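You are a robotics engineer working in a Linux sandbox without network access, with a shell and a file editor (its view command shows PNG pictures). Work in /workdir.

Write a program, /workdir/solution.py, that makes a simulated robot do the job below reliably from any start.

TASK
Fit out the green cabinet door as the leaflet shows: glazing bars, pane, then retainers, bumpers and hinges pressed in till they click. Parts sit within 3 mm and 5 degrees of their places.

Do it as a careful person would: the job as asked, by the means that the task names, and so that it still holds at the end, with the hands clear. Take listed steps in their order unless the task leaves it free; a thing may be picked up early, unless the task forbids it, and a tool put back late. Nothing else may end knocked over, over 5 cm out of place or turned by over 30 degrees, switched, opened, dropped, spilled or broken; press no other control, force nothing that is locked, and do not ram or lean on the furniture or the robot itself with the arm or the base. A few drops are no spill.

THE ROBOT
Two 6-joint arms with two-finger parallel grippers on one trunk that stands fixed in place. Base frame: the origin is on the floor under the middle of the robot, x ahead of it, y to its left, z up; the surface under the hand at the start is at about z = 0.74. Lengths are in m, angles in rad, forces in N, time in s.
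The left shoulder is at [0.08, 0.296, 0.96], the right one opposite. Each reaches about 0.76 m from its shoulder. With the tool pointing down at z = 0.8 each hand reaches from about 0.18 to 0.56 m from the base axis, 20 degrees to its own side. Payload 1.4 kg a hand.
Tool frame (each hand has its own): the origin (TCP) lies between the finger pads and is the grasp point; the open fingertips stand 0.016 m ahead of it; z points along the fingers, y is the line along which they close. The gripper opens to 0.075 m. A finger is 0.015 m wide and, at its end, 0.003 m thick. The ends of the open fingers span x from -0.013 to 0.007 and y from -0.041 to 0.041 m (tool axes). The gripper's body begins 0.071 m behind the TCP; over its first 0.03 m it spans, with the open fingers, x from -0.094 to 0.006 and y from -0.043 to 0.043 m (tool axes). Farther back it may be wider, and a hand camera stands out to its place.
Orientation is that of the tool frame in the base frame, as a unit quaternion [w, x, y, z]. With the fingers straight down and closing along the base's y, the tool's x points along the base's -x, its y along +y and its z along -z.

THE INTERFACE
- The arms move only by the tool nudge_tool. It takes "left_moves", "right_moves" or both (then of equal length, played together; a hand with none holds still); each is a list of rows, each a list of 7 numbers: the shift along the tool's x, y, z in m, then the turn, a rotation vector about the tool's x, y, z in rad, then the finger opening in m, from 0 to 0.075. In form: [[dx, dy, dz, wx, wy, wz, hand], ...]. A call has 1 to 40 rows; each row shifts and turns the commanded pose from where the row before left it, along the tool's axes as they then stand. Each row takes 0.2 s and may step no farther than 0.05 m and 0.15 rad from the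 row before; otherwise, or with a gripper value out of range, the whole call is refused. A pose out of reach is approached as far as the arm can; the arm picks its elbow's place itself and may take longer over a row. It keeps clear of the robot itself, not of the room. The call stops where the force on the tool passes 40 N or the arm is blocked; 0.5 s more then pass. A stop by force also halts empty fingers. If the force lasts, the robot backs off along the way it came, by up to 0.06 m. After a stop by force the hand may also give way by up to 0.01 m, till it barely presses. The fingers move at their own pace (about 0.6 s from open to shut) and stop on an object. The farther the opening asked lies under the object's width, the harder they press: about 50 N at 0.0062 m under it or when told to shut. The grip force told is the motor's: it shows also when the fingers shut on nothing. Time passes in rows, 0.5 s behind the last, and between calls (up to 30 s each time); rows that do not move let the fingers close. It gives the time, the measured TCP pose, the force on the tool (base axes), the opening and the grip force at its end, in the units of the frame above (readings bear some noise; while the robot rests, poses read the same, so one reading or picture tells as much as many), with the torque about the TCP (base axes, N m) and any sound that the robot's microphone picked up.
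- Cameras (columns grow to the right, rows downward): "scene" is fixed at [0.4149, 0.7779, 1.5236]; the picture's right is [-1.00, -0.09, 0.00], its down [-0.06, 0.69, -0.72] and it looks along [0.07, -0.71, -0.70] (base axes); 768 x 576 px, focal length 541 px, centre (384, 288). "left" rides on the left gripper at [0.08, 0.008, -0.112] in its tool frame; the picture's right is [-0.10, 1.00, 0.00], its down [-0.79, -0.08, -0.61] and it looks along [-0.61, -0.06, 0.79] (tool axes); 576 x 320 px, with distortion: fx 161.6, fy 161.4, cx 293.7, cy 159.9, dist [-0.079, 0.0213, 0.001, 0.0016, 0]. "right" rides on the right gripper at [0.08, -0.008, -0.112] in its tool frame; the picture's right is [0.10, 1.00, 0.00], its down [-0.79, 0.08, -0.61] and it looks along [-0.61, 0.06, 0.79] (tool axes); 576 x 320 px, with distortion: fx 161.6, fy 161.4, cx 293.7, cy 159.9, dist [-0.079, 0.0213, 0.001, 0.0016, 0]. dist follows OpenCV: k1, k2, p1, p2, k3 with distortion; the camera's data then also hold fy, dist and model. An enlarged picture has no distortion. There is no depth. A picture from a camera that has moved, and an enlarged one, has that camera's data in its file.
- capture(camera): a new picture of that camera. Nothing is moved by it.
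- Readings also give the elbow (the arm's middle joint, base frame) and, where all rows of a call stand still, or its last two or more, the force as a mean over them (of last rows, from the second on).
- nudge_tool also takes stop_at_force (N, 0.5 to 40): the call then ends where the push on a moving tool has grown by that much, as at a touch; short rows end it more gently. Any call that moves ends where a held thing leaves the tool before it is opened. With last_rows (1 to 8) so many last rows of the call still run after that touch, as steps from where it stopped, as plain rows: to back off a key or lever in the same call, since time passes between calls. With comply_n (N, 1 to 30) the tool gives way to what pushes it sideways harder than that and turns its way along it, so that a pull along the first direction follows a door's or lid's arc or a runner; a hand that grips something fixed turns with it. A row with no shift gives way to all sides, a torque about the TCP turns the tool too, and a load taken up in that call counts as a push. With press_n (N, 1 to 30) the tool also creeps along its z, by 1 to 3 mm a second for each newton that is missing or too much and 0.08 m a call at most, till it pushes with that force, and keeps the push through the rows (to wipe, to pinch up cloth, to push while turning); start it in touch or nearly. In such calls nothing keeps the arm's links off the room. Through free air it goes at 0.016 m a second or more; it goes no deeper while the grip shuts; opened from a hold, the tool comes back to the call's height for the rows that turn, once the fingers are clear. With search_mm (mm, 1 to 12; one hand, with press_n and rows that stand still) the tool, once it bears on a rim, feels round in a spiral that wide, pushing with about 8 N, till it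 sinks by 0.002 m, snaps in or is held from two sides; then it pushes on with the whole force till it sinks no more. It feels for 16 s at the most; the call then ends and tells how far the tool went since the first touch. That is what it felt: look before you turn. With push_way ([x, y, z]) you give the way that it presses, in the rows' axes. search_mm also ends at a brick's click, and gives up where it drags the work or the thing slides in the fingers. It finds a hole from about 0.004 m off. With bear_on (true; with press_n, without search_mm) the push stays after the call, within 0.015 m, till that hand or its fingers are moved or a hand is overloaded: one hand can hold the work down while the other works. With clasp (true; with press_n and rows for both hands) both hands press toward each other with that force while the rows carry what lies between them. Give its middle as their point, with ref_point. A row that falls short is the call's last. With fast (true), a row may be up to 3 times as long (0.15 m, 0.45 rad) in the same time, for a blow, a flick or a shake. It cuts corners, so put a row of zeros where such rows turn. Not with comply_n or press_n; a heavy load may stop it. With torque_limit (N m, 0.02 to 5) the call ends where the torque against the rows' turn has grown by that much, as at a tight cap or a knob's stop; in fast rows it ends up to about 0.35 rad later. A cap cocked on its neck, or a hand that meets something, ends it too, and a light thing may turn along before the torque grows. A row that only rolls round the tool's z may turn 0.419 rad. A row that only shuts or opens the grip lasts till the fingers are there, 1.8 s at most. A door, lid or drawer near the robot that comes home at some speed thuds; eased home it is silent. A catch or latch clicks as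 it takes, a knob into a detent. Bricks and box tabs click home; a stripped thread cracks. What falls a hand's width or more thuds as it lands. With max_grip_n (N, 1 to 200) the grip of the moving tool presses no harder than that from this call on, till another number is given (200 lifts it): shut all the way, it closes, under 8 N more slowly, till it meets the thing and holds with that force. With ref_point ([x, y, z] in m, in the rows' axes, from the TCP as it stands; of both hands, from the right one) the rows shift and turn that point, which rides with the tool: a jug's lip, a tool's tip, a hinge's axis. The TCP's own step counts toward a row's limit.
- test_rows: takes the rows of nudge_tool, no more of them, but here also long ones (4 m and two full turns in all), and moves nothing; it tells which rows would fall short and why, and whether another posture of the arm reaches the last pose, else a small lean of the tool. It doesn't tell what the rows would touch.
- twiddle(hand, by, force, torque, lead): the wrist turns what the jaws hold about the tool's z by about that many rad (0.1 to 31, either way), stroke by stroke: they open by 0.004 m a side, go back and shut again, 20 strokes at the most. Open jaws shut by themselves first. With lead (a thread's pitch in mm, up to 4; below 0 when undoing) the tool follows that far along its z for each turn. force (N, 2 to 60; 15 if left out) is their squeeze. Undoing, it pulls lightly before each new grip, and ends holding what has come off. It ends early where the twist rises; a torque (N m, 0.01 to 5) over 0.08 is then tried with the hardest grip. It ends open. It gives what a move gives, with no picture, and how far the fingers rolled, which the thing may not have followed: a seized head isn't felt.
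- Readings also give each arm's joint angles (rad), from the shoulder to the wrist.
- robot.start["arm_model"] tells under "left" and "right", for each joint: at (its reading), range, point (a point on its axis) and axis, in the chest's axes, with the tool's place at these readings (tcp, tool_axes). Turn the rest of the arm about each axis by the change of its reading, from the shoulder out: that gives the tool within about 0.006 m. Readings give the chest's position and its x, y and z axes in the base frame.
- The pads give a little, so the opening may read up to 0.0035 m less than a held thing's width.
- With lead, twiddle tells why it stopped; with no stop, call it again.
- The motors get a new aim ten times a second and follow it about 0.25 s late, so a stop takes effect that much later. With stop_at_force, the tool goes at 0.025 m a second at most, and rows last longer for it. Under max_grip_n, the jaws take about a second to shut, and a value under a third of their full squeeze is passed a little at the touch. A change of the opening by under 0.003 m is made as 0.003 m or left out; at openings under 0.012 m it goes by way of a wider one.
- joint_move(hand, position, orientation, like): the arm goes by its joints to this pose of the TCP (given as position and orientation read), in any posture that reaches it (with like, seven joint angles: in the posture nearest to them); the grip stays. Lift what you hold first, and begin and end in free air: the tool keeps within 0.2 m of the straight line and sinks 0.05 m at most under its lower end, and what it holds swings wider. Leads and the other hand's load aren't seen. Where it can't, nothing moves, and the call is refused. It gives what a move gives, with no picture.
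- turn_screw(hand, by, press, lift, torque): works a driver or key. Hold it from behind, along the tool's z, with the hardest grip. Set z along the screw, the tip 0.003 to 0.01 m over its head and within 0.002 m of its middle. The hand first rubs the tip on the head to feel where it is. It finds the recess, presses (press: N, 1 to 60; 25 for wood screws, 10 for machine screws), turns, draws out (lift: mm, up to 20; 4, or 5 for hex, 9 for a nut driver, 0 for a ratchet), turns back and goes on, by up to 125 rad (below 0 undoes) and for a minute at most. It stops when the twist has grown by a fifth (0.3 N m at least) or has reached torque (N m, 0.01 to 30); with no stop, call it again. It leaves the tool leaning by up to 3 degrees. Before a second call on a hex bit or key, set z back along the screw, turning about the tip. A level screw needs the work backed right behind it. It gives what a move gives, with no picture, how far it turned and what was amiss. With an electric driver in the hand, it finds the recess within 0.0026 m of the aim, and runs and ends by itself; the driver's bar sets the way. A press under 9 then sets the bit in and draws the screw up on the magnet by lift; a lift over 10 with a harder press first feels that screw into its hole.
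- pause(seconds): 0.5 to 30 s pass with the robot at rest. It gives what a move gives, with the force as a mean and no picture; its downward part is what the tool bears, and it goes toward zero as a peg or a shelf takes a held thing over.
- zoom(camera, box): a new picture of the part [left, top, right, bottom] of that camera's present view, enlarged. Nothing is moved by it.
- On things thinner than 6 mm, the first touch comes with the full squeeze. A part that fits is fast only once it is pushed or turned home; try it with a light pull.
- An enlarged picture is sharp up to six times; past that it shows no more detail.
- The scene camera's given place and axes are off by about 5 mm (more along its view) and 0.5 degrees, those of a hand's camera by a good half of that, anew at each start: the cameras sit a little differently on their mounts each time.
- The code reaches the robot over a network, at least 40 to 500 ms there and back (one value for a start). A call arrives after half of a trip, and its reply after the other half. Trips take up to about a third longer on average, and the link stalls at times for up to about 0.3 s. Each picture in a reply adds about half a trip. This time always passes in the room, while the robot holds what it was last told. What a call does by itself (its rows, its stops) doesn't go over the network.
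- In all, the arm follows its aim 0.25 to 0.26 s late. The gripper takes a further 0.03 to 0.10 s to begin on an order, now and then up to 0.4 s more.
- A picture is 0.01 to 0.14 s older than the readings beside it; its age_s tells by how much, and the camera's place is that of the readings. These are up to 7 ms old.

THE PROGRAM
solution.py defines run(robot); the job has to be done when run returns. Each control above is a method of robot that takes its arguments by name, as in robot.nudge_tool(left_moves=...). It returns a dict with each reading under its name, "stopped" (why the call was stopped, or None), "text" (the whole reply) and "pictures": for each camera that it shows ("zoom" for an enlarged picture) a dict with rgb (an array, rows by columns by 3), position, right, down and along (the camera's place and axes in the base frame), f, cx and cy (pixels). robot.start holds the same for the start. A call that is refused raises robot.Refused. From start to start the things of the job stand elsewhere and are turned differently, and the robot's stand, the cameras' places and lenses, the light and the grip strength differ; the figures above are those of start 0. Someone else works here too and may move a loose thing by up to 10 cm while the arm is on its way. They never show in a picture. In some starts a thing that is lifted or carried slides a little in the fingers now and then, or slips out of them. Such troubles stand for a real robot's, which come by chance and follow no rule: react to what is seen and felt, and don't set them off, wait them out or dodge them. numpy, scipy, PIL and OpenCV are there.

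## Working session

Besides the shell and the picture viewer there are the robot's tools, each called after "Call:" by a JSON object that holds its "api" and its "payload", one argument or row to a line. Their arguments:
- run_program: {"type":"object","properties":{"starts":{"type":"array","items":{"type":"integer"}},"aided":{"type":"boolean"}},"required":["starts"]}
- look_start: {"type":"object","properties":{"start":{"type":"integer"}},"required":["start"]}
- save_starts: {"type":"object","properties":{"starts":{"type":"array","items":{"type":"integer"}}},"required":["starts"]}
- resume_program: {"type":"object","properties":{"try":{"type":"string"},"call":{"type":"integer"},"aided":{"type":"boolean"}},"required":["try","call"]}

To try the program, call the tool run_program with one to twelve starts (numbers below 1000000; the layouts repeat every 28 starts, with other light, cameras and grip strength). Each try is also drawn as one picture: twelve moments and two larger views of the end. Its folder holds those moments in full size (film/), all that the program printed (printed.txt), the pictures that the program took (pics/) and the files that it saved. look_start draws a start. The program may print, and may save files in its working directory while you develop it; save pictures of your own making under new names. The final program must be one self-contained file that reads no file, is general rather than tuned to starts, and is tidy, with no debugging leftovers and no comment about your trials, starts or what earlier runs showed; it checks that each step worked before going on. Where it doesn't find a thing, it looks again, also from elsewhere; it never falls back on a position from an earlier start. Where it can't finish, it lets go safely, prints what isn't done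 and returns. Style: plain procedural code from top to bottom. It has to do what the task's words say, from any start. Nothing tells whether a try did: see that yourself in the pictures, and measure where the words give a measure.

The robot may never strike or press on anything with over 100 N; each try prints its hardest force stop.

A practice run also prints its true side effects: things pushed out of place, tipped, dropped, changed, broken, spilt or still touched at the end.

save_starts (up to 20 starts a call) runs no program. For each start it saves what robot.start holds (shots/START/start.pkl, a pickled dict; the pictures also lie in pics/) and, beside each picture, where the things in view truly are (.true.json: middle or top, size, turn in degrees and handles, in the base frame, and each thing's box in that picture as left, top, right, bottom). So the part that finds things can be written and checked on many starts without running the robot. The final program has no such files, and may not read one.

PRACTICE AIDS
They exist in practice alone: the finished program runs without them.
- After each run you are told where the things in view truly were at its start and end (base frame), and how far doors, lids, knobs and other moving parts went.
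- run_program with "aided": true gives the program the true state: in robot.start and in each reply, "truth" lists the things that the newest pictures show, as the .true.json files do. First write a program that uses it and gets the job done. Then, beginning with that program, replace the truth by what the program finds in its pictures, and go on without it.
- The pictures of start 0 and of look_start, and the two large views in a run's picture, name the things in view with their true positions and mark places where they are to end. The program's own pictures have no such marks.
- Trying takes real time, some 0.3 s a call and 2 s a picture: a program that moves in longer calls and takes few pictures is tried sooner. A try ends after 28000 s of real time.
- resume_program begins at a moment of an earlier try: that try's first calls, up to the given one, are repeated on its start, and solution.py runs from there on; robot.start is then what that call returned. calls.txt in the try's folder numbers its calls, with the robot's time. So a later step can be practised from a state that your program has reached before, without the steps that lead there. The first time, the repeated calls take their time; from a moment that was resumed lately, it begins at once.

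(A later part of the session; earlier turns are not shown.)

```bash
cd /workdir; cat src/a_math.py src/b_shapes.py src/c_arm.py
```

```text
import cv2
import numpy as np
from scipy.spatial import ConvexHull
from scipy.spatial.transform import Rotation

MM = 1e-3
UP = np.array([0.0, 0.0, 1.0])


# ---------------------------------------------------------------- poses

def unit(vector):
    return vector / (np.linalg.norm(vector) + 1e-12)


def rot(vector):
    return cv2.Rodrigues(np.array(vector, float))[0]


def rotvec(R):
    return Rotation.from_matrix(R).as_rotvec()


def pose(R, p):
    T = np.eye(4)
    T[:3, :3], T[:3, 3] = R, p
    return T


def flat(x, y, z, yaw=0.0):
    return pose(rot([0, 0, yaw]), [x, y, z])


def inv(T):
    return pose(T[:3, :3].T, -T[:3, :3].T @ T[:3, 3])


def apply(T, points):
    return np.asarray(points) @ T[:3, :3].T + T[:3, 3]


def raised(T, height):
    return flat(0, 0, height) @ T


def yaw_of(T):
    return np.arctan2(T[1, 0], T[0, 0])


def moved(T, step):
    """T after a shift and a turn along its own axes."""
    return T @ pose(rot(step[3:]), step[:3])


def tipped(T, pivot, shift, turn):
    """T after a turn about one of its points and a shift."""
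    return T @ pose(rot(turn), pivot + shift) @ flat(*-pivot)


def between(A, B):
    """The step, along A's axes, that takes A to B."""
    D = inv(A) @ B
    return np.r_[D[:3, 3], rotvec(D[:3, :3])]


def shifted(T, step):
    """T after a shift and a turn along the base's axes."""
    return pose(rot(step[3:]) @ T[:3, :3], T[:3, 3] + step[:3])


def gap(A, B):
    """The step, along the base's axes, that takes A to B."""
    return np.r_[B[:3, 3] - A[:3, 3], rotvec(B[:3, :3] @ A[:3, :3].T)]


def spread_about(point, spreads):
    """The covariance of a step whose turn is about a point other than the origin."""
    lever = np.eye(6)
    lever[:3, 3:] = np.cross(point, np.eye(3)).T
    return lever @ np.diag(np.square(spreads)) @ lever.T


def from_axes(axes, position):
    U, _, V = np.linalg.svd(np.array(axes, float).T)
    return pose(U @ V, position)


class Trouble(Exception):
    """A step did not work."""


# ---------------------------------------------------------------- shapes, in mm

WOOD, GREEN, DARK, HOLE, WHITE, GREY, METAL, BLUE, GLASS, HAND, VAGUE = range(11)
# How each surface looks beside the table top: the coolness of its hue, its log brightness and their spreads.
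LOOKS = np.array([[0, -0.1, 0.15, 0.35], [1.25, -0.6, 0.3, 0.45], [0.9, -1.4, 0.6, 0.45], [0.1, -0.6, 0.3, 0.6],
                  [0.75, 0.15, 0.2, 0.45], [1.0, -0.5, 0.2, 0.4], [0.85, 0.2, 0.2, 0.4], [2.4, -0.5, 0.5, 0.5],
                  [0.6, -0.1, 0.25, 0.4]])
SIDE_LOOK = {GREEN: DARK}


def box(x, y, z, look):
    low, high = np.sort(np.array([x, y, z], float) * MM).T
    corners = np.array([[a, b, c] for a in (low[0], high[0]) for b in (low[1], high[1]) for c in (low[2], high[2])])
    lines = [(corners[i], corners[i | k]) for i in range(8) for k in (1, 2, 4) if not i & k]
    planes = np.c_[np.r_[np.eye(3), -np.eye(3)], np.r_[-high, low]]
    return dict(planes=planes, lines=lines, corners=corners, look=look)


def cylinder(x, y, radius, z, look):
    solid = box((x - radius, x + radius), (y - radius, y + radius), z, look)
    return dict(solid, planes=solid['planes'][[2, 5]], lines=[], round=np.array([x, y, radius, *z]) * MM)


def hull(points, look):
    points = np.array(points, float) * MM
    return dict(planes=np.unique(ConvexHull(points).equations.round(7), axis=0), lines=[], corners=points, look=look)


def gripper_shape(opening):
    shape = [box((-100, 10), (-52, 52), (-200, -62), HAND)]
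    for s in (1, -1):
        cuts = [[(x, s * (opening / MM / 2 + y), z) for x in xs for y in ys] for z, xs, ys in
                ((17, (-4, 7.8), (-0.6, 3.5)), (-8, (-20, 8), (-0.6, 8.5)), (-66, (-92, 9), (-0.6, 35)))]
        shape += [hull(cuts[0] + cuts[1], HAND), hull(cuts[1] + cuts[2], HAND)]
    return shape


# The door's frame is the frame of all places: its origin lies on the table under the door's middle,
# x points to the hinge side and y along the door.
TOP, LEDGE, NOTCH = 22, 17, 5
SHORT_BARS = [-41, 41]
RETAINER_HOLES = [(0, -137), (87, 0), (0, 137), (-87, 0)]
BUMPER_HOLES = [(-105, -155), (-105, 155)]
CUPS = [(107.4, -110), (107.4, 110)]


def door_shape():
    shape = []
    for s in (1, -1):
        shape += [box((s * 80, s * 130), (-180, 180), (0.8, TOP), GREEN),
                  box((-130, 130), (s * 130, s * 180), (0.8, TOP), GREEN),
                  box((s * 72, s * 80), (-130, 130), (0.8, NOTCH), GREEN),
                  box((-80, 80), (s * 122, s * 130), (0.8, NOTCH), GREEN)]
        shape += [box((s * 72, s * 80), y, (0.8, LEDGE), GREEN) for y in ((-130, -48.6), (-33.4, 33.4), (48.6, 130))]
        shape += [box(x, (s * 122, s * 130), (0.8, LEDGE), GREEN) for x in ((-80, -7.6), (7.6, 80))]
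        shape += [box((s * 90, s * 145), (t * 140, t * 195), (0, 14), VAGUE) for t in (1, -1)]
    face = (TOP, TOP + 0.01)
    shape += [cylinder(x, y, 3.25, face, HOLE) for x, y in RETAINER_HOLES + BUMPER_HOLES]
    for x, y in CUPS:
        shape += [cylinder(x, y, 17.55, face, HOLE)]
        shape += [cylinder(x - 9.5, y + d, 4.05, face, HOLE) for d in (24.5, -24.5)]
    return shape


DOOR = door_shape()
BAR = (-6.85, 6.85)  # what shows of a bar's width between its bevels
LONG_BAR = [box((-128, 128), BAR, (0, 6), GREEN)] + [
    box(x, BAR, (1.5, 12), GREEN) for x in ((-129.5, -48.6), (-33.4, 33.4), (48.6, 129.5))]
SHORT_BAR = [box((-79.5, 79.5), BAR, (6, 12), GREEN)] + [
    box((s * 7.6, s * x), BAR, (z, 12), GREEN) for s in (1, -1) for x, z in ((78, 0), (79.5, 1.5))]
PANE = [box((-129, 129), (-79, 79), (0, 4), GLASS), box((-24, 24), (-30, 30), (4.3, 4.31), BLUE),
        box((-24, 24), (-1.5, 1.5), (4, 34), BLUE)]
RETAINER = [cylinder(0, 0, r, z, WHITE) for r, z in (
    (2.1, (0, 10)), (3, (0.9, 10)), (12.4, (10, 12.7)), (7, (10, 23.6)), (6.2, (10, 24.8)))]
BUMPER = [cylinder(0, 0, r, z, GREY) for r, z in ((2.4, (0.6, 11)), (3, (2, 11)), (8, (10.8, 20)), (7.3, (10.8, 21.2)))]
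HINGE = [cylinder(0, 0, 17.2, (0, 12), VAGUE), box((-18.9, 2.1), (-32.4, 32.4), (12, 13.5), METAL),
         cylinder(0, 0, 18.2, (12, 13.5), METAL), box((-5, 8), (-6, 6), (13, 26), VAGUE),
         box((-2, 12), (-8, 8), (24, 79.5), VAGUE)] + [cylinder(-9.5, y, 3.8, (1.6, 12), WHITE) for y in (24.5, -24.5)]
# A hinge that has toppled lies on the rim of its cup and the tip of its arm; its x runs through the flange's middle.
TOPPLED = pose(rot([0, np.radians(94), 0]), [0, 0, -0.0075])
TOPPLED_HINGE = [box((0, 12), (-15, 15), (-25.5, 9.5), VAGUE), box((13, 14.5), (-32.4, 32.4), (-10.5, 10.5), WOOD),
                 box((14, 26), (-6, 6), (-14, -9), METAL), box((26, 79), (-8.3, 8.3), (-23.5, -11), WOOD),
                 box((26, 79), (-8.3, 8.3), (-11, -10.99), METAL)] + [
    box((2.8, 13), (y - a, y + a), (1.5 - b, 1.5 + b), WHITE) for y in (24.5, -24.5) for a, b in ((3.6, 2), (2, 3.6))]
BLOCK_TOP = [cylinder(0, 0, 22, (0, 9.9), WOOD)]


# ---------------------------------------------------------------- the arms

JOINTS = [0, 1, 3, 4, 5, 6]
DEAD_BAND = np.array([4.5, 14.5, 9.5, 10.5, 9.5, 8.5]) * 1e-3  # rad that an aim leads its joint before friction gives
BACKLASH = np.array([3.3, 0, 0, 0, 1.3, 1.3]) * 1e-3  # rad, each way
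STIFFNESS = np.array([80.0, 80, 80, 10, 10, 10])  # N m a rad
OPEN = 0.075
TABLE = 0.74
BENT = 0.66  # rad of elbow to plan for: a straight arm trips the force stop
FINGERTIP = np.array([6, 0, 15.5]) * MM  # the fingers' lowest corner when the tool leans
# What the readings get wrong: the base's pose, joint offsets, joint scales, sag and the tool's place.
ERROR_SPREAD = np.r_[0.05, 0.05, 0.008, 0.003, 0.003, 0.15, np.full(6, 0.05), np.full(6, 0.008),
                     0.01, 0.015, 0.01, 0.005, np.full(3, 0.002)]


def make_hand(robot, name):
    model = robot.start['arm_model'][name]
    chest = np.array(robot.start['chest position'])
    axes = np.array(model['axis'])[JOINTS]
    home = from_axes(model['tool_axes'], model['tcp'] + chest)
    at = np.array(model['at'])[JOINTS]
    lens = robot.start['pictures'][name]
    hand = dict(robot=robot, name=name, side=1 if name == 'left' else -1, at=at, home=home, lens=lens,
                limits=np.array(model['range'])[JOINTS], points=np.array(model['point'])[JOINTS] + chest,
                axes=axes / np.linalg.norm(axes, axis=1)[:, None],
                mount=inv(home) @ from_axes([lens['right'], lens['down'], lens['along']], lens['position']),
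                aim=at, aim_pose=home, q=at, slack=np.zeros(6), grip=OPEN, clicked=False, gain=np.ones(3),
                base=flat(0, 0, -TABLE), errors=np.zeros(len(ERROR_SPREAD)), sightings=[], fix=np.zeros(6),
                held=None, adrift=False, mishaps=0, wary=False)
    take_reading(hand, robot.start)
    return hand


def chain(hand, q):
    """The tool's pose in the base frame, and a point on each joint's axis with that axis."""
    T, points, axes = np.eye(4), [], []
    for point, axis, angle in zip(hand['points'], hand['axes'], q - hand['at']):
        points.append(apply(T, point))
        axes.append(T[:3, :3] @ axis)
        R = rot(axis * angle)
        T = T @ pose(R, point - R @ point)
    return T @ hand['home'], np.array(points), np.array(axes)


def jacobian(hand, q, point=(0, 0, 0), frame=np.eye(4)):
    T, points, axes = chain(hand, q)
    return np.vstack([frame[:3, :3] @ np.cross(axes, apply(T, point) - points).T, frame[:3, :3] @ axes.T])


def true_angles(hand, q, errors):
    T, points, axes = chain(hand, q)
    lever = np.cross(apply(T, [-0.044, 0, -0.12]) - points, -UP)
    load = (lever * axes).sum(1)[1:5] / [0.3, 0.3, 0.12, 0.12]
    return q + errors[6:12] + errors[12:18] * (q - hand['at']) + np.r_[0, errors[18:22] * load, 0]


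def modelled(hand, q, errors):
    """Where the tool is in the door's frame when its links stand at the read angles q."""
    base = moved(hand['base'], errors[:6])
    return base @ chain(hand, true_angles(hand, q, errors))[0] @ flat(*errors[22:])


def tool_at(hand, q):
    return shifted(modelled(hand, q, hand['errors']), hand['fix'])


def links(hand):
    return hand['q'] + hand['slack']


def tool(hand):
    return tool_at(hand, links(hand))


def camera(hand):
    return tool(hand) @ hand['mount']


def true_jacobian(hand, q, point=(0, 0, 0)):
    return jacobian(hand, true_angles(hand, q, hand['errors']), point, moved(hand['base'], hand['errors'][:6]))


def calibrate(hand):
    """Fit the arm's errors to all poses in which its camera has seen the door."""
    weight = 1 / np.array([0.001, 0.001, 0.001, 0.004, 0.004, 0.004])

    def misses(errors):
        seen = [gap(modelled(hand, q, errors), T) * weight for q, T in hand['sightings']]
        return np.concatenate(seen + [errors / ERROR_SPREAD])

    for _ in range(2):
        errors = hand['errors']
        miss = misses(errors)
        J = np.array([misses(errors + step) - miss for step in np.eye(len(errors)) * 1e-5]).T / 1e-5
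        hand['errors'] = errors - np.linalg.lstsq(J, miss, rcond=None)[0]


def solve(hand, goal, q=None, elbow=0.47):
    """The read angles that put the tool at the goal, or None if the arm cannot get there."""
    q = (hand['q'] if q is None else q).copy()
    low, high = hand['limits'][:, 0] + 0.04, hand['limits'][:, 1] - 0.01
    low[2] = elbow
    for _ in range(40):
        miss = gap(tool_at(hand, q), goal)
        if np.abs(miss).max() < 2e-5:
            return q
        J = true_jacobian(hand, q)
        step = np.linalg.solve(J.T @ J + 1e-5 * np.eye(6), J.T @ miss)
        q = np.clip(q + step * min(1, 0.4 / np.abs(step).max()), low, high)
    return None


def leaning(point, yaw, tilt):
    """The tool with its fingertips at a point, facing along yaw and leaning back from upright by tilt."""
    R = rot([0, 0, yaw]) @ rot([0, -tilt, 0]) @ np.diag([-1.0, 1, -1])
    return pose(R, point - R @ FINGERTIP)


def from_base(hand, x, y, z, yaw, tilt):
    """A tool pose given in the robot's base frame, with y and yaw (degrees) to the hand's own side."""
    base = moved(hand['base'], hand['errors'][:6])
    return base @ leaning(np.array([x, hand['side'] * y, z]), hand['side'] * np.radians(yaw), np.radians(tilt))


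def foot_of(hand):
    return apply(moved(hand['base'], hand['errors'][:6]), hand['points'][0])[:2]


def outward(hand, point):
    """The yaw of the line from the arm's foot to a point."""
    x, y = point[:2] - foot_of(hand)
    return np.arctan2(y, x)


def listen(hand, reply):
    hand['clicked'] |= 'snap' in reply['text'] or 'click' in reply['text']


def take_reading(hand, reply):
    """Merge the read angles and the finer read position into one set of joint angles."""
    name = hand['name']
    q = np.array(reply[name + '_joint angles'])[JOINTS]
    read = pose(Rotation.from_quat(np.roll(reply[name + '_orientation'], -1)).as_matrix(), reply[name + '_position'])
    weight = np.array([6, 6, 6, 0.8, 0.8, 0.8])
    J = jacobian(hand, q) * weight[:, None]
    q = q + np.linalg.solve(J.T @ J + np.eye(6), J.T @ (gap(chain(hand, q)[0], read) * weight))
    hand['slack'] = np.clip(hand['slack'] - (q - hand['q']), -BACKLASH, BACKLASH)
    listen(hand, reply)
    hand.update(q=q, width=reply[name + '_grip_width'])
    note_reply(hand, reply)  #D


def play(hand, aims, fast=False):
    """Send the motors through these joint aims. False if the robot stopped or fell short on the way."""
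    rows = []
    for aim in aims:
        start = hand['aim_pose']
        way = gap(start, chain(hand, aim)[0])
        count = int(max(np.linalg.norm(way[:3]) / 0.045, np.linalg.norm(way[3:]) / 0.14) / (3 if fast else 1)) + 1
        for k in range(1, count + 1):
            following = shifted(start, way * k / count)
            rows.append([*between(hand['aim_pose'], following).tolist(), float(hand['grip'])])
            hand['aim_pose'] = following
        hand['aim'] = aim
    for first in range(0, len(rows), 40):
        reply = hand['robot'].nudge_tool(**{hand['name'] + '_moves': rows[first:first + 40]}, fast=fast)
        take_reading(hand, reply)
        if reply['stopped'] or 'out of reach' in reply['text']:
            hand.update(aim=hand['q'], aim_pose=chain(hand, hand['q'])[0], adrift=True)
            if 'left the tool' in reply['text']:
                hand['held'] = None
                raise Trouble('a part slipped out of the %s hand' % hand['name'])
            return False
    return True


def reach(hand, goal, q=None):
    q = solve(hand, goal, q)
    if q is None:
        raise Trouble('a pose is out of reach')
    return q


def has_room(hand, goals):
    """Whether the arm keeps clear of the robot's own body through these poses."""
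    path = [solve(hand, goal, hand['at']) for goal in goals]
    if any(q is None for q in path):
        return False
    poses = [hand['aim_pose']] + [chain(hand, q)[0] for q in path]
    rows = [[*between(A, B).tolist(), float(hand['grip'])] for A, B in zip(poses, poses[1:])]
    DBG['calls'] += 1  #D
    return 'body' not in hand['robot'].test_rows(**{hand['name'] + '_moves': rows})['text']


def follow(hand, path, load=0.0):
    """Run through joint angles, leading each joint by its friction and by the load it is to bear."""
    aims, lead, previous = [], hand['aim'] - hand['q'], links(hand)
    for q in path:
        moving = np.abs(q - previous) > 0.0003
        resting = np.clip(lead, -0.6 * DEAD_BAND, 0.6 * DEAD_BAND)
        lead = np.where(moving, np.sign(q - previous) * (DEAD_BAND + BACKLASH), resting)
        aims.append(q + lead - np.where(moving, 0, hand['slack']) + load)
        previous = q
    if not play(hand, aims):
        raise Trouble('the %s arm was stopped' % hand['name'])


def load_for(hand, point, force, torque=(0, 0, 0)):
    """How far the aims must lead the soft joints for a point of the tool to push with this force."""
    return true_jacobian(hand, hand['q'], point).T @ np.r_[force, torque] / STIFFNESS


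def eased(count):
    return (1 - np.cos(np.pi * np.arange(1, count + 1) / count)) / 2


def reset_aim(hand, q):
    """Stops and changes of grip can shift the motors' aim, so give it anew, at angles where the arm stands freely."""
    T = chain(hand, q)[0]
    reply = hand['robot'].joint_move(hand=hand['name'], position=T[:3, 3].tolist(), like=np.insert(q, 2, 0).tolist(),
                                     orientation=np.roll(Rotation.from_matrix(T[:3, :3]).as_quat(), 1).tolist())
    take_reading(hand, reply)
    aim = hand['q'] if reply['stopped'] else q
    hand.update(aim=aim, aim_pose=chain(hand, aim)[0], adrift=bool(reply['stopped']))


def travel(hand, goal):
    """Go to a far pose by the joints."""
    if hand['adrift']:
        reset_aim(hand, hand['q'])
    hand['fix'] = np.zeros(6)
    start, end = links(hand), reach(hand, goal)
    count = int(max(np.abs(end - start).max() / 0.075, np.linalg.norm(gap(tool(hand), goal)[:3]) / 0.025)) + 2
    follow(hand, [start + (end - start) * k for k in eased(count)])
    log('  travel lead', (hand['aim'] - hand['q']) * 1e3) if (np.abs(hand['aim'] - hand['q']) > 2.5 * DEAD_BAND).any() else None  #D


def glide(hand, goal, step=0.012):
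    """Go to a near pose in a straight line."""
    start, path = tool(hand), [links(hand)]
    way = gap(start, goal)
    for k in eased(int(max(np.linalg.norm(way[:3]) / step, np.linalg.norm(way[3:]) / 0.06)) + 2):
        path.append(reach(hand, shifted(start, way * k), path[-1]))
    follow(hand, path[1:])
    return path[-1]


def hover(hand, goal):
    """Glide down through free air, and take what the joints then lack as an error in the motors' aim."""
    if tool(hand)[2, 3] < goal[2, 3] + 0.01:
        glide(hand, raised(goal, 0.02))
    lack = glide(hand, goal) - links(hand)
    drift = np.sign(lack) * np.clip(np.abs(lack) - 0.004, 0, 0.03)
    log('  hover', lack * 1e3) if np.abs(lack).max() > 0.01 else None  #D
    if drift.any():
        hand.update(aim=hand['aim'] - drift, aim_pose=chain(hand, hand['aim'] - drift)[0], adrift=True)


def drawn_in(hand, goal):
    """The goal, brought toward the robot as far as the arm's reach demands."""
    back = -flat(0, 0, 0, outward(hand, goal[:3, 3]))[:3, 0]
    for distance in (0, 0.01, 0.025, 0.05, 0.08):
        nearer = flat(*distance * back) @ goal
        if solve(hand, nearer, elbow=BENT) is not None:
            return nearer
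    raise Trouble('a pose is out of reach')


def rise(hand, height):
    glide(hand, drawn_in(hand, raised(tool(hand), height)), height / 4)


def fine_angles(hand, goal, point):
    """Angles that put a point of the tool where the goal has it, leaving the two coarsest joints as they stand."""
    q, coarse, fine = reach(hand, goal), [0, 2], [1, 3, 4, 5]
    J = true_jacobian(hand, q, point) * np.array([1, 1, 1, 0.03, 0.03, 0.1])[:, None]
    change = np.zeros(6)
    change[coarse] = (links(hand) - q)[coarse]
    change[fine] = np.linalg.lstsq(J[:, fine], -J @ change, rcond=None)[0]
    return q + change


def come_down(hand, goal, point, above, below):
    """Line the tool up over the goal and lower it steadily. Friction allows no small steps, so all have a run-up."""
    way = gap(tool(hand), raised(goal, above))
    if np.linalg.norm(way[:2]) > 0.003 or way[2] < -0.03:
        glide(hand, raised(goal, above))
    for _ in range(3):
        q = fine_angles(hand, goal, point)
        off = np.abs(q - links(hand)) > np.array([np.inf] * 4 + [0.002, 0.003])
        if off.any():
            back = np.where(off, q - DEAD_BAND - 0.02, hand['q'])
            play(hand, [back, back, np.where(off, q + DEAD_BAND + BACKLASH, hand['q'])])
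    high, low = (np.r_[fine_angles(hand, raised(goal, height), point)[:4], links(hand)[4:]]
                 for height in (above + 0.004, -below))
    count = int((above + below) / 0.002) + 3
    follow(hand, [high] + [high + (low - high) * k / count for k in range(count + 1)])


def set_grip(hand, opening):
    hand.update(grip=opening, adrift=True)
    play(hand, [hand['q']] * 3)
```

```bash
cd /workdir; cat src/d_see.py src/e_look.py
```

```text
# ---------------------------------------------------------------- matching shapes to pictures

WOOD_RGB = np.array([175.0, 130.0, 78.0])


def project(picture, points):
    return points[..., :2] / np.maximum(points[..., 2:], 1e-3) * picture['f'] + picture['centre']


def rays(picture, pixels):
    return np.c_[(pixels - picture['centre']) / picture['f'], np.ones(len(pixels))]


def appearance(rgb):
    level = np.log(rgb + 6)
    return np.stack([1 - (level[..., 0] - level[..., 2]) / 0.77, level[..., 1] - np.log(136)], -1)


def entry(solid, eye, directions):
    """How far along each ray it enters the convex solid."""
    planes = solid['planes']
    rate = planes[:, :3] @ directions.T
    rate[rate == 0] = 1e-12
    t = -(planes[:, :3] @ eye + planes[:, 3])[:, None] / rate
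    near, far = np.where(rate < 0, t, 0).max(0), np.where(rate > 0, t, np.inf).min(0)
    if 'round' in solid:
        off = eye[:2] - solid['round'][:2]
        a, b = directions[:, 0] ** 2 + directions[:, 1] ** 2 + 1e-12, directions[:, :2] @ off
        root = np.sqrt(np.maximum(b * b - a * (off @ off - solid['round'][2] ** 2), 0))
        near, far = np.maximum(near, (-b - root) / a), np.minimum(far, (-b + root) / a)
    return np.where((near < far) & (near > 0), near, np.inf)


def cast(bodies, directions):
    """Depth and look of what each ray meets. A body is a shape and its pose before the camera."""
    depth, look = np.full(len(directions), np.inf), np.full(len(directions), WOOD)
    for shape, T in bodies:
        eye, local = inv(T)[:3, 3], directions @ T[:3, :3]
        for solid in shape:
            t = entry(solid, eye, local)
            hit = np.flatnonzero(t < depth)
            on_top = eye[2] + t[hit] * local[hit, 2] > solid['corners'][-1, 2] - 2e-5
            if solid['look'] == GREEN:
                # A painted side that is seen at a glancing angle mirrors what lies behind it.
                face = (solid['planes'] @ np.c_[eye + t[hit, None] * local[hit], np.ones(len(hit))].T).argmax(0)
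                shows = on_top | (np.abs(local[hit, face % 3]) > 0.1 * np.linalg.norm(local[hit], axis=1))
                hit, on_top = hit[shows], on_top[shows]
            look[hit] = np.where(on_top, solid['look'], SIDE_LOOK.get(solid['look'], solid['look']))
            depth[hit] = t[hit]
    return depth, look


def outline(shape, eye):
    """Points along all edges of a shape, and the edges' directions there."""
    points, tangents = [], []
    for solid in shape:
        lines = list(solid['lines'])
        if 'round' in solid:
            x, y, r, low, high = solid['round']
            a = np.linspace(0, 2 * np.pi, int(2 * np.pi * r / (0.5 * MM)), endpoint=False)
            for z in (low, high):
                points.append(np.c_[x + r * np.cos(a), y + r * np.sin(a), np.full(len(a), z)])
                tangents.append(np.c_[-np.sin(a), np.cos(a), 0 * a])
            toward = np.arctan2(eye[1] - y, eye[0] - x)
            aside = np.arccos(min(1, r / np.hypot(eye[0] - x, eye[1] - y)))
            for b in (toward - aside, toward + aside):
                lines.append([np.array([x + r * np.cos(b), y + r * np.sin(b), z]) for z in (low, high)])
        for p, q in lines:
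            count = int(np.linalg.norm(q - p) / (0.7 * MM)) + 1
            points.append(p + np.outer((np.arange(count) + 0.5) / count, q - p))
            tangents.append(np.tile((q - p) / np.linalg.norm(q - p), (count, 1)))
    return np.vstack(points), np.vstack(tangents)


def visible_edges(picture, shape, T, others):
    """The edge points that show in the picture: point, pixel, normal and the looks on both sides."""
    points, tangents = outline(shape, inv(T)[:3, 3])
    seen = apply(T, points)
    pixels = project(picture, seen)
    size = np.array(picture['rgb'].shape[1::-1])
    keep = (seen[:, 2] > 0.02) & (pixels > 6).all(1) & (pixels < size - 7).all(1)
    points, seen, pixels = points[keep], seen[keep], pixels[keep]
    along = project(picture, seen + 1e-5 * tangents[keep] @ T[:3, :3].T) - pixels
    along /= np.linalg.norm(along, axis=1)[:, None] + 1e-12
    bodies = [(shape, T)] + others
    cells = np.c_[pixels // 4, seen[:, 2] // 0.003, np.arctan2(along[:, 1], along[:, 0]) % np.pi // 0.5]
    keep = np.unique(cells @ [1, 1e3, 1e6, 1e9], return_index=True)[1]
    keep = keep[cast(bodies, rays(picture, pixels[keep]))[0] > seen[keep, 2] - 0.7 * MM]
    points, pixels, normals = points[keep], pixels[keep], along[keep, ::-1] * [1, -1]
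    beside = np.vstack([pixels + k * normals for k in (-2.5, -0.15, 0.15, 2.5)])
    look = cast(bodies, rays(picture, beside))[1].reshape(4, -1)
    keep = (look[0] == look[1]) & (look[2] == look[3]) & (look[1] != look[2]) & (look < HAND).all(0)
    return points[keep], pixels[keep], normals[keep], look[1, keep], look[2, keep]


def find_edges(picture, pixels, normals, inner, outer, reach):
    """How far along its normal each edge really lies, and whether it was found at all."""
    s = np.arange(-reach - 3, reach + 3.01, 0.5)
    profile = 0
    for k in (-1.2, 0, 1.2):
        at = ((pixels + k * normals[:, ::-1] * [1, -1])[:, None] + s[:, None] * normals[:, None]).astype(np.float32)
        strip = cv2.remap(picture['rgb'], at[..., 0], at[..., 1], cv2.INTER_CUBIC, borderMode=cv2.BORDER_REPLICATE)
        profile = profile + strip / 3
    profile = np.maximum(profile, 0)
    looks = appearance(profile)
    before, after = looks[:, :-10], looks[:, 10:]
    inner, outer = LOOKS[inner][:, None], LOOKS[outer][:, None]
    wanted = (outer - inner)[..., :2]
    telling = wanted / (outer ** 2 + inner ** 2)[..., 2:]
    step = ((after - before) * telling).sum(2) / (wanted * telling).sum(2)
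    unlike = (((after - outer[..., :2]) / outer[..., 2:]) ** 2
              + ((before - inner[..., :2]) / inner[..., 2:]) ** 2).sum(2) / 6
    change = profile[:, 8:] - profile[:, :-8]
    slope = ((profile[:, 6:-2] + profile[:, 5:-3] - profile[:, 3:-5] - profile[:, 2:-6]) * change).sum(2)
    slope /= np.linalg.norm(change, axis=2) + 1
    middle = slope[:, 1:-1]
    peak = (middle >= slope[:, :-2]) & (middle > slope[:, 2:]) & (middle > 6) & (step > 0.25)
    score = peak * np.minimum(step, 1) * np.sqrt(np.abs(middle)) / (1 + unlike) / (1 + 0.5 * (s[5:-5] / reach) ** 2)
    i, j = np.arange(len(pixels)), score.argmax(1) + 1
    a, b, c = slope[i, j - 1], slope[i, j], slope[i, j + 1]
    return s[j + 4] + 0.25 * (c - a) / np.maximum(2 * b - a - c, 1e-6), score.max(1) > 0


def match(pictures, shape, guess, spread, others, reaches, riders=(), start=None):
    """Fit a shape's pose before the camera to its edges in pictures taken from one place.

    spread is the guess's uncertainty along the shape's axes, others are bodies that stay put and riders
    bodies that move with it. Gives the pose, the share of edges that agree (of all, and of those that
    run in the worst direction), their count and a score.
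    """
    T = guess if start is None else start
    prior = np.diag(1 / np.square(spread)) if np.ndim(spread) == 1 else np.linalg.inv(spread)
    for reach in reaches:
        found, expected = [np.zeros((0, 7))], np.zeros((2, 2))
        for picture in pictures:
            around = list(others) + [(rider, T @ place) for rider, place in riders]
            points, pixels, normals, inner, outer = visible_edges(picture, shape, T, around)
            if len(points):
                offset, ok = find_edges(picture, pixels, normals, inner, outer, reach)
                edges = pixels + offset[:, None] * normals
                picture['dbg'][id(shape)] = (pixels, edges, ok)  #D
                slack = np.maximum(1, picture['f'] * 0.22 * MM / apply(T, points)[:, 2:])
                found.append(np.c_[points, rays(picture, edges)[:, :2], normals * picture['f'] / slack][ok])
                expected += normals.T @ normals
        points, edges, normals = np.split(np.vstack(found), [3, 5], axis=1)
        if len(points) < 6:
            return dict(pose=T, share=0.0, weakest=0.0, count=0, score=0.0)
        for scale in np.geomspace(reach, max(reach / 6, 0.6), 8):
            seen = apply(T, points)
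            miss = ((edges - seen[:, :2] / seen[:, 2:]) * normals).sum(1)
            pull = np.c_[normals, -(normals * seen[:, :2]).sum(1) / seen[:, 2]] / seen[:, 2:] @ T[:3, :3]
            J = np.c_[pull, np.cross(points, pull)]
            weight = 1 / (1 + (miss / scale) ** 2) ** 2 / max(scale, 1.5) ** 2
            info = J.T @ (J * weight[:, None]) + prior
            T = moved(T, np.linalg.solve(info, J.T @ (weight * miss) + prior @ between(T, guess)))
    agreeing, away = normals[np.abs(miss) < 1.5], between(T, guess)
    agreeing /= np.linalg.norm(agreeing, axis=1)[:, None]
    count, share = len(agreeing), len(agreeing) / np.trace(expected)
    weakest = np.linalg.eigvals(np.linalg.solve(expected + np.eye(2), agreeing.T @ agreeing)).real.min()
    score = count * np.sqrt(share) * np.exp(-0.07 * np.sqrt(away @ prior @ away))
    return dict(pose=T, share=share, weakest=weakest, count=count, score=score)


def best_of(fits):
    return max(fits, key=lambda fit: fit['score'])


def search(pictures, shape, fit, guess, spread, others, reaches, steps, riders=()):
    """Try to better a fit by matching anew from poses that lie some steps off it."""
    for step in steps:
        for sign in (1, -1):
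            start = moved(fit['pose'], sign * np.array(step))
            fit = best_of([fit, match(pictures, shape, guess, spread, others, reaches, riders, start)])
    return fit


def surface_map(picture, kind):
    """1 where a pixel has the colour of that kind of surface."""
    rgb = cv2.GaussianBlur(picture['rgb'], (0, 0), 0.7)
    cool, bright = np.moveaxis(appearance(rgb), -1, 0)
    green = np.log((rgb[..., 1] + 6) / (rgb[..., 0] + 6))
    masks = {GREEN: (cool > 0.6) & (cool < 2) & (bright < -0.4) & (green > 0.1),
             BLUE: (cool > 1.9) & (rgb[..., 2] > 1.2 * rgb[..., 1]),
             WHITE: (cool > 0.55) & (cool < 1.3) & (bright > 0.05),
             GREY: (cool > 0.7) & (cool < 1.6) & (bright > -0.9) & (bright < 0.2) & (green < 0.14),
             METAL: (cool > 0.5) & (cool < 1.4) & (bright > -0.5)}
    return masks[kind].astype(np.float32)


def candidates(picture, camera, shape, kind, level, yaws, hidden, cell, count):
    """Likely poses of a shape that stands on the table, from a top view of its colour at one level."""
    half = int(0.5 / cell)
    ground = (np.mgrid[-half:half + 1, -half:half + 1].T * cell).reshape(-1, 2)
    ahead = camera[:2, 2] / np.linalg.norm(camera[:2, 2])
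    ground = ground + camera[:2, 3] + 0.2 * ahead
    pixels = project(picture, apply(inv(camera), np.c_[ground, np.full(len(ground), level)]))
    pixels = pixels.reshape(2 * half + 1, -1, 2).astype(np.float32)
    evidence = 2 * surface_map(picture, kind) - 1
    height, width = evidence.shape
    coarse = np.mgrid[1:width:4, 1:height:4].T
    covered = np.isfinite(cast(hidden, rays(picture, coarse.reshape(-1, 2)))[0]).reshape(coarse.shape[:2])
    evidence[cv2.resize(covered.astype(np.uint8), (width, height), interpolation=cv2.INTER_NEAREST) > 0] = 0
    top_view = cv2.remap(evidence, pixels[..., 0], pixels[..., 1], cv2.INTER_LINEAR)
    solids = [solid for solid in shape if solid['look'] == kind]
    radius = int(max(np.linalg.norm(s['corners'][:, :2], axis=1).max() for s in solids) / cell) + 7
    grid = (np.mgrid[-radius:radius + 1, -radius:radius + 1].T * cell).reshape(-1, 2)
    best, best_yaw = np.full(top_view.shape, -1.0), np.zeros(top_view.shape)
    for yaw in yaws:
        local = np.c_[grid @ rot([0, 0, yaw])[:2, :2], np.full(len(grid), -1e3)]
        inside = np.isfinite(cast([(solids, flat(0, 0, -1e3))], local)[0]).reshape(2 * radius + 1, -1)
        distance = cv2.distanceTransform((~inside).astype(np.uint8), cv2.DIST_L2, 3)
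        rim = (distance > 2) & (distance < 6)
        score = cv2.filter2D(top_view, -1, (inside / inside.sum() - rim / rim.sum()).astype(np.float32) / 2)
        best_yaw[score > best], best = yaw, np.maximum(best, score)
    found = []
    while len(found) < count and best.max() > 0.3:
        row, column = np.unravel_index(best.argmax(), best.shape)
        found.append((flat(*ground[row * (2 * half + 1) + column], 0, best_yaw[row, column]), best.max()))
        cv2.circle(best, (int(column), int(row)), 12, -1, -1)
    return found


# ---------------------------------------------------------------- looking

def snap(hand, window):
    """An enlarged picture of a window of the hand's camera, balanced on the table's colour."""
    reply = hand['robot'].zoom(camera=hand['name'], box=[float(k) for k in window])
    listen(hand, reply)
    shot = reply['pictures']['zoom']
    sample = shot['rgb'][::4, ::4].reshape(-1, 3) + 1.0
    wood = sample[(sample[:, 0] > 1.5 * sample[:, 2]) & (sample[:, 0] > sample[:, 1]) & (sample[:, 0] > 70)]
    if len(wood) > 0.15 * len(sample):
        hand['gain'] = WOOD_RGB / np.median(wood, axis=0)
    picture = dict(rgb=(shot['rgb'] * hand['gain']).astype(np.float32), f=shot['f'],
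                   centre=np.array([shot['cx'], shot['cy']]) - 0.5)
    note_picture(hand, picture, shot)  #D
    return picture


def whole_view(hand):
    height, width = hand['lens']['rgb'].shape[:2]
    return snap(hand, [0, 0, width, height])


def close_up(hand, points, margin):
    """A picture of just these points of the door's frame, with a margin in pixels."""
    lens = hand['lens']
    size = np.array(lens['rgb'].shape[1::-1])
    seen = apply(inv(camera(hand)), np.atleast_2d(points))
    seen[:, 2] = np.maximum(seen[:, 2], np.maximum(0.02, np.linalg.norm(seen[:, :2], axis=1) / 2.2))
    K = np.array([[lens['f'], 0, lens['cx']], [0, lens['fy'], lens['cy']], [0, 0, 1]])
    pixels = cv2.projectPoints(seen, np.zeros(3), np.zeros(3), K, np.array(lens['dist'], float))[0][:, 0]
    low, high = np.clip(pixels.min(0) - margin, 0, size), np.clip(pixels.max(0) + margin, 0, size)
    half = size / 2 * np.clip(((high - low) / size).max(), 1 / 6, 1)
    middle = np.clip((low + high) / 2, half, size - half)
    return snap(hand, np.clip(np.r_[middle - half, middle + half], 0, np.r_[size, size]))


def own_bodies(hand):
    """The gripper and what it holds, as its camera sees them."""
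    T = inv(hand['mount'])
    held = hand['held']
    return [(gripper_shape(hand['width']), T)] + ([(held['kind']['shape'], T @ held['pose'])] if held else [])


def sight_door(hand, fitted, pictures, spread=(0.003, 0.012), reaches=(9, 5, 3, 2), learn=False):
    """Correct the hand's idea of its pose by the door in these pictures."""
    view, others = camera(hand), own_bodies(hand)
    covariance = spread_about(view[:3, 3], np.repeat(spread, 3))
    fit = best_of(match(pictures, DOOR, inv(view), covariance, others, reaches[k:], fitted) for k in (0, 1))
    if fit['share'] < 0.8 and spread[0] > 0.01:
        steps = np.eye(6)[:2] * 1.5 * spread[0]
        fit = search(pictures, DOOR, fit, inv(view), covariance, others, reaches[1:], steps, fitted)
    seen = inv(fit['pose']) @ inv(hand['mount'])
    log('  door', round(fit['share'], 2), fit['count'], gap(tool(hand), seen) * 1e3)  #D
    if fit['share'] < (0.68 if learn else 0.45) or fit['count'] < 80:
        return False
    if learn:
        hand['sightings'].append((links(hand), seen))
        calibrate(hand)
    hand['fix'] = gap(modelled(hand, links(hand), hand['errors']), seen)
    return True


def fingertip_pixels(pictures):
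    """The two fingertips, which stay dark in all pictures while the room behind them changes."""
    first = pictures[0]
    brightest = 0
    for picture in pictures:
        shift = np.c_[np.eye(2), first['centre'] - picture['centre']]
        brightest = np.maximum(brightest, cv2.warpAffine(picture['rgb'][..., 0], shift, first['rgb'].shape[1::-1],
                                                         borderMode=cv2.BORDER_REPLICATE))
    brightest = cv2.GaussianBlur(brightest, (0, 0), 0.8)
    dark = brightest < (np.percentile(brightest, 4) + np.median(brightest)) / 2
    labels = cv2.connectedComponents(cv2.morphologyEx(dark.astype(np.uint8), cv2.MORPH_OPEN, np.ones((3, 3))))[1]
    touching = np.bincount(labels[-3], minlength=3)
    tips = []
    for label in np.argsort(-touching[1:])[:2] + 1:
        rows, columns = np.nonzero(labels == label)
        if touching[label] < 20 or np.ptp(columns[rows < rows.min() + 12]) > 22:
            return None
        tips.append([columns[rows < rows.min() + 4].mean(), rows.min() - 0.5])
    return np.array(sorted(tips))


def place_camera(hand, pictures):
    """Find the camera's true place on the gripper from where it sees the open fingertips."""
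    tips = fingertip_pixels(pictures)
    if tips is None:
        return False
    directions = rays(pictures[0], tips) @ hand['mount'][:3, :3].T
    across = [np.eye(3) - np.outer(d, d) / (d @ d) for d in directions]
    ends = [FINGERTIP + [0, s * (hand['width'] / 2 + 1.3 * MM), 0] for s in (-1, 1)]
    place = np.linalg.solve(sum(across), sum(A @ end for A, end in zip(across, ends)))
    log('mount', tips.ravel(), (place - hand['mount'][:3, 3]) @ hand['mount'][:3, :3] * 1e3, [round(float(np.linalg.norm(A @ (end - place))) * 1e3, 2) for A, end in zip(across, ends)])  #D
    if np.linalg.norm(place - hand['mount'][:3, 3]) > 0.04 or np.linalg.norm(across[0] @ (ends[0] - place)) > 0.001:
        return False
    change = flat(*(hand['mount'][:3, 3] - place))
    hand['mount'] = pose(hand['mount'][:3, :3], place)
    hand['sightings'] = [(q, T @ change) for q, T in hand['sightings']]
    return True


def fit_door(hand, picture):
    """The best fit of the door anywhere in a picture, or None."""
    eye, others, spread, fits = camera(hand), own_bodies(hand), [0.04] * 3 + [0.12] * 3, []
    steps = np.diag([0.025, 0.025, 0.02, 0, 0, 0.15])[[1, 0, 5, 2, 1, 0]]
    for place, _ in candidates(picture, eye, DOOR, GREEN, TOP * MM, np.radians(range(0, 180, 12)), others, 0.005, 2):
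        guess = inv(eye) @ place
        fits.append(match([picture], DOOR, guess, spread, others, (20, 12, 8, 5, 3, 2)))
    if not fits:
        return None
    fit = best_of(fits)
    fit = search([picture], DOOR, fit, fit['pose'], spread, others, (12, 8, 5, 3, 2), steps)
    fits = [match([picture], DOOR, fit['pose'] @ flat(0, 0, 0, turn), spread, others, (5, 3, 2)) for turn in (0, np.pi)]
    log('door fits', [(round(f['share'], 2), f['count']) for f in fits])  #D
    return best_of(fits)


def find_door(hand):
    """Look for the door from above and make its frame the hand's frame."""
    for view in ((0.40, 0.06, 1.0, -30, 12), (0.36, 0.10, 0.96, -20, 20),
                 (0.42, 0.2, 1.0, -50, 20), (0.40, 0.3, 1.0, 0, 15)):
        travel(hand, from_base(hand, *view))
        fit = fit_door(hand, whole_view(hand))
        if fit and fit['share'] > 0.72 and fit['count'] > 200:
            door = camera(hand) @ fit['pose']
            hand['base'] = inv(flat(door[0, 3], door[1, 3], 0, yaw_of(door))) @ hand['base']
            hand['sightings'].append((links(hand), inv(fit['pose']) @ inv(hand['mount'])))
            calibrate(hand)
            return
    raise Trouble('the door was not found')


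def get_bearings(hand):
    """Find the door, then learn the arm's errors and its camera's place from several views of it."""
    def fingertips():
        x, y = hand['lens']['cx'], hand['lens']['cy']
        return snap(hand, [x - 90, y - 62, x + 90, y + 38])

    hand['grip'], fingers = OPEN, []
    for view in ((0.32, 0.42, 0.98, 10, 0), (0.34, 0.33, 0.94, 0, 0), (0.30, 0.22, 0.92, 0, 0)):
        travel(hand, from_base(hand, *view))
        fingers.append(fingertips())
    find_door(hand)
    views = ((0.40, 0.08, 0.88, -25, 12), (0.47, 0.06, 0.88, -75, 30), (0.43, 0.03, 0.86, 0, 33),
             (0.50, 0.02, 0.88, -35, 47), (0.40, 0.14, 0.92, -50, 35))
    placed = False
    for k, view in enumerate(views + views):
        if k >= len(views) and placed and len(hand['sightings']) >= 4:
            break
        travel(hand, from_base(hand, *view))
        pictures = [whole_view(hand)]
        if sight_door(hand, [], pictures, (0.015, 0.05), (16, 10, 6, 3)):
            pictures.append(close_up(hand, [[x, y, 0.02] for x in (-0.02, 0.13) for y in (-0.12, 0.12)], 0))
            sight_door(hand, [], pictures, reaches=(4, 3, 2), learn=True)
        if not placed:
            fingers.append(fingertips())
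            placed = place_camera(hand, fingers)
    if not placed or len(hand['sightings']) < 4:
        raise Trouble('the %s hand could not get its bearings' % hand['name'])
    calibrate(hand)
    log('errors', hand['errors'] * 1e3, 'door in base', inv(moved(hand['base'], hand['errors'][:6]))[:3, 3] * 1e3)  #D
    for q, T in hand['sightings']: log('  res', gap(modelled(hand, q, hand['errors']), T) * 1e3)  #D


def park(hand):
    goal = from_base(hand, 0.32, 0.42, 0.98, 25, 10)
    if np.linalg.norm(gap(tool(hand), goal)[:3]) > 0.03:
        travel(hand, goal)
```

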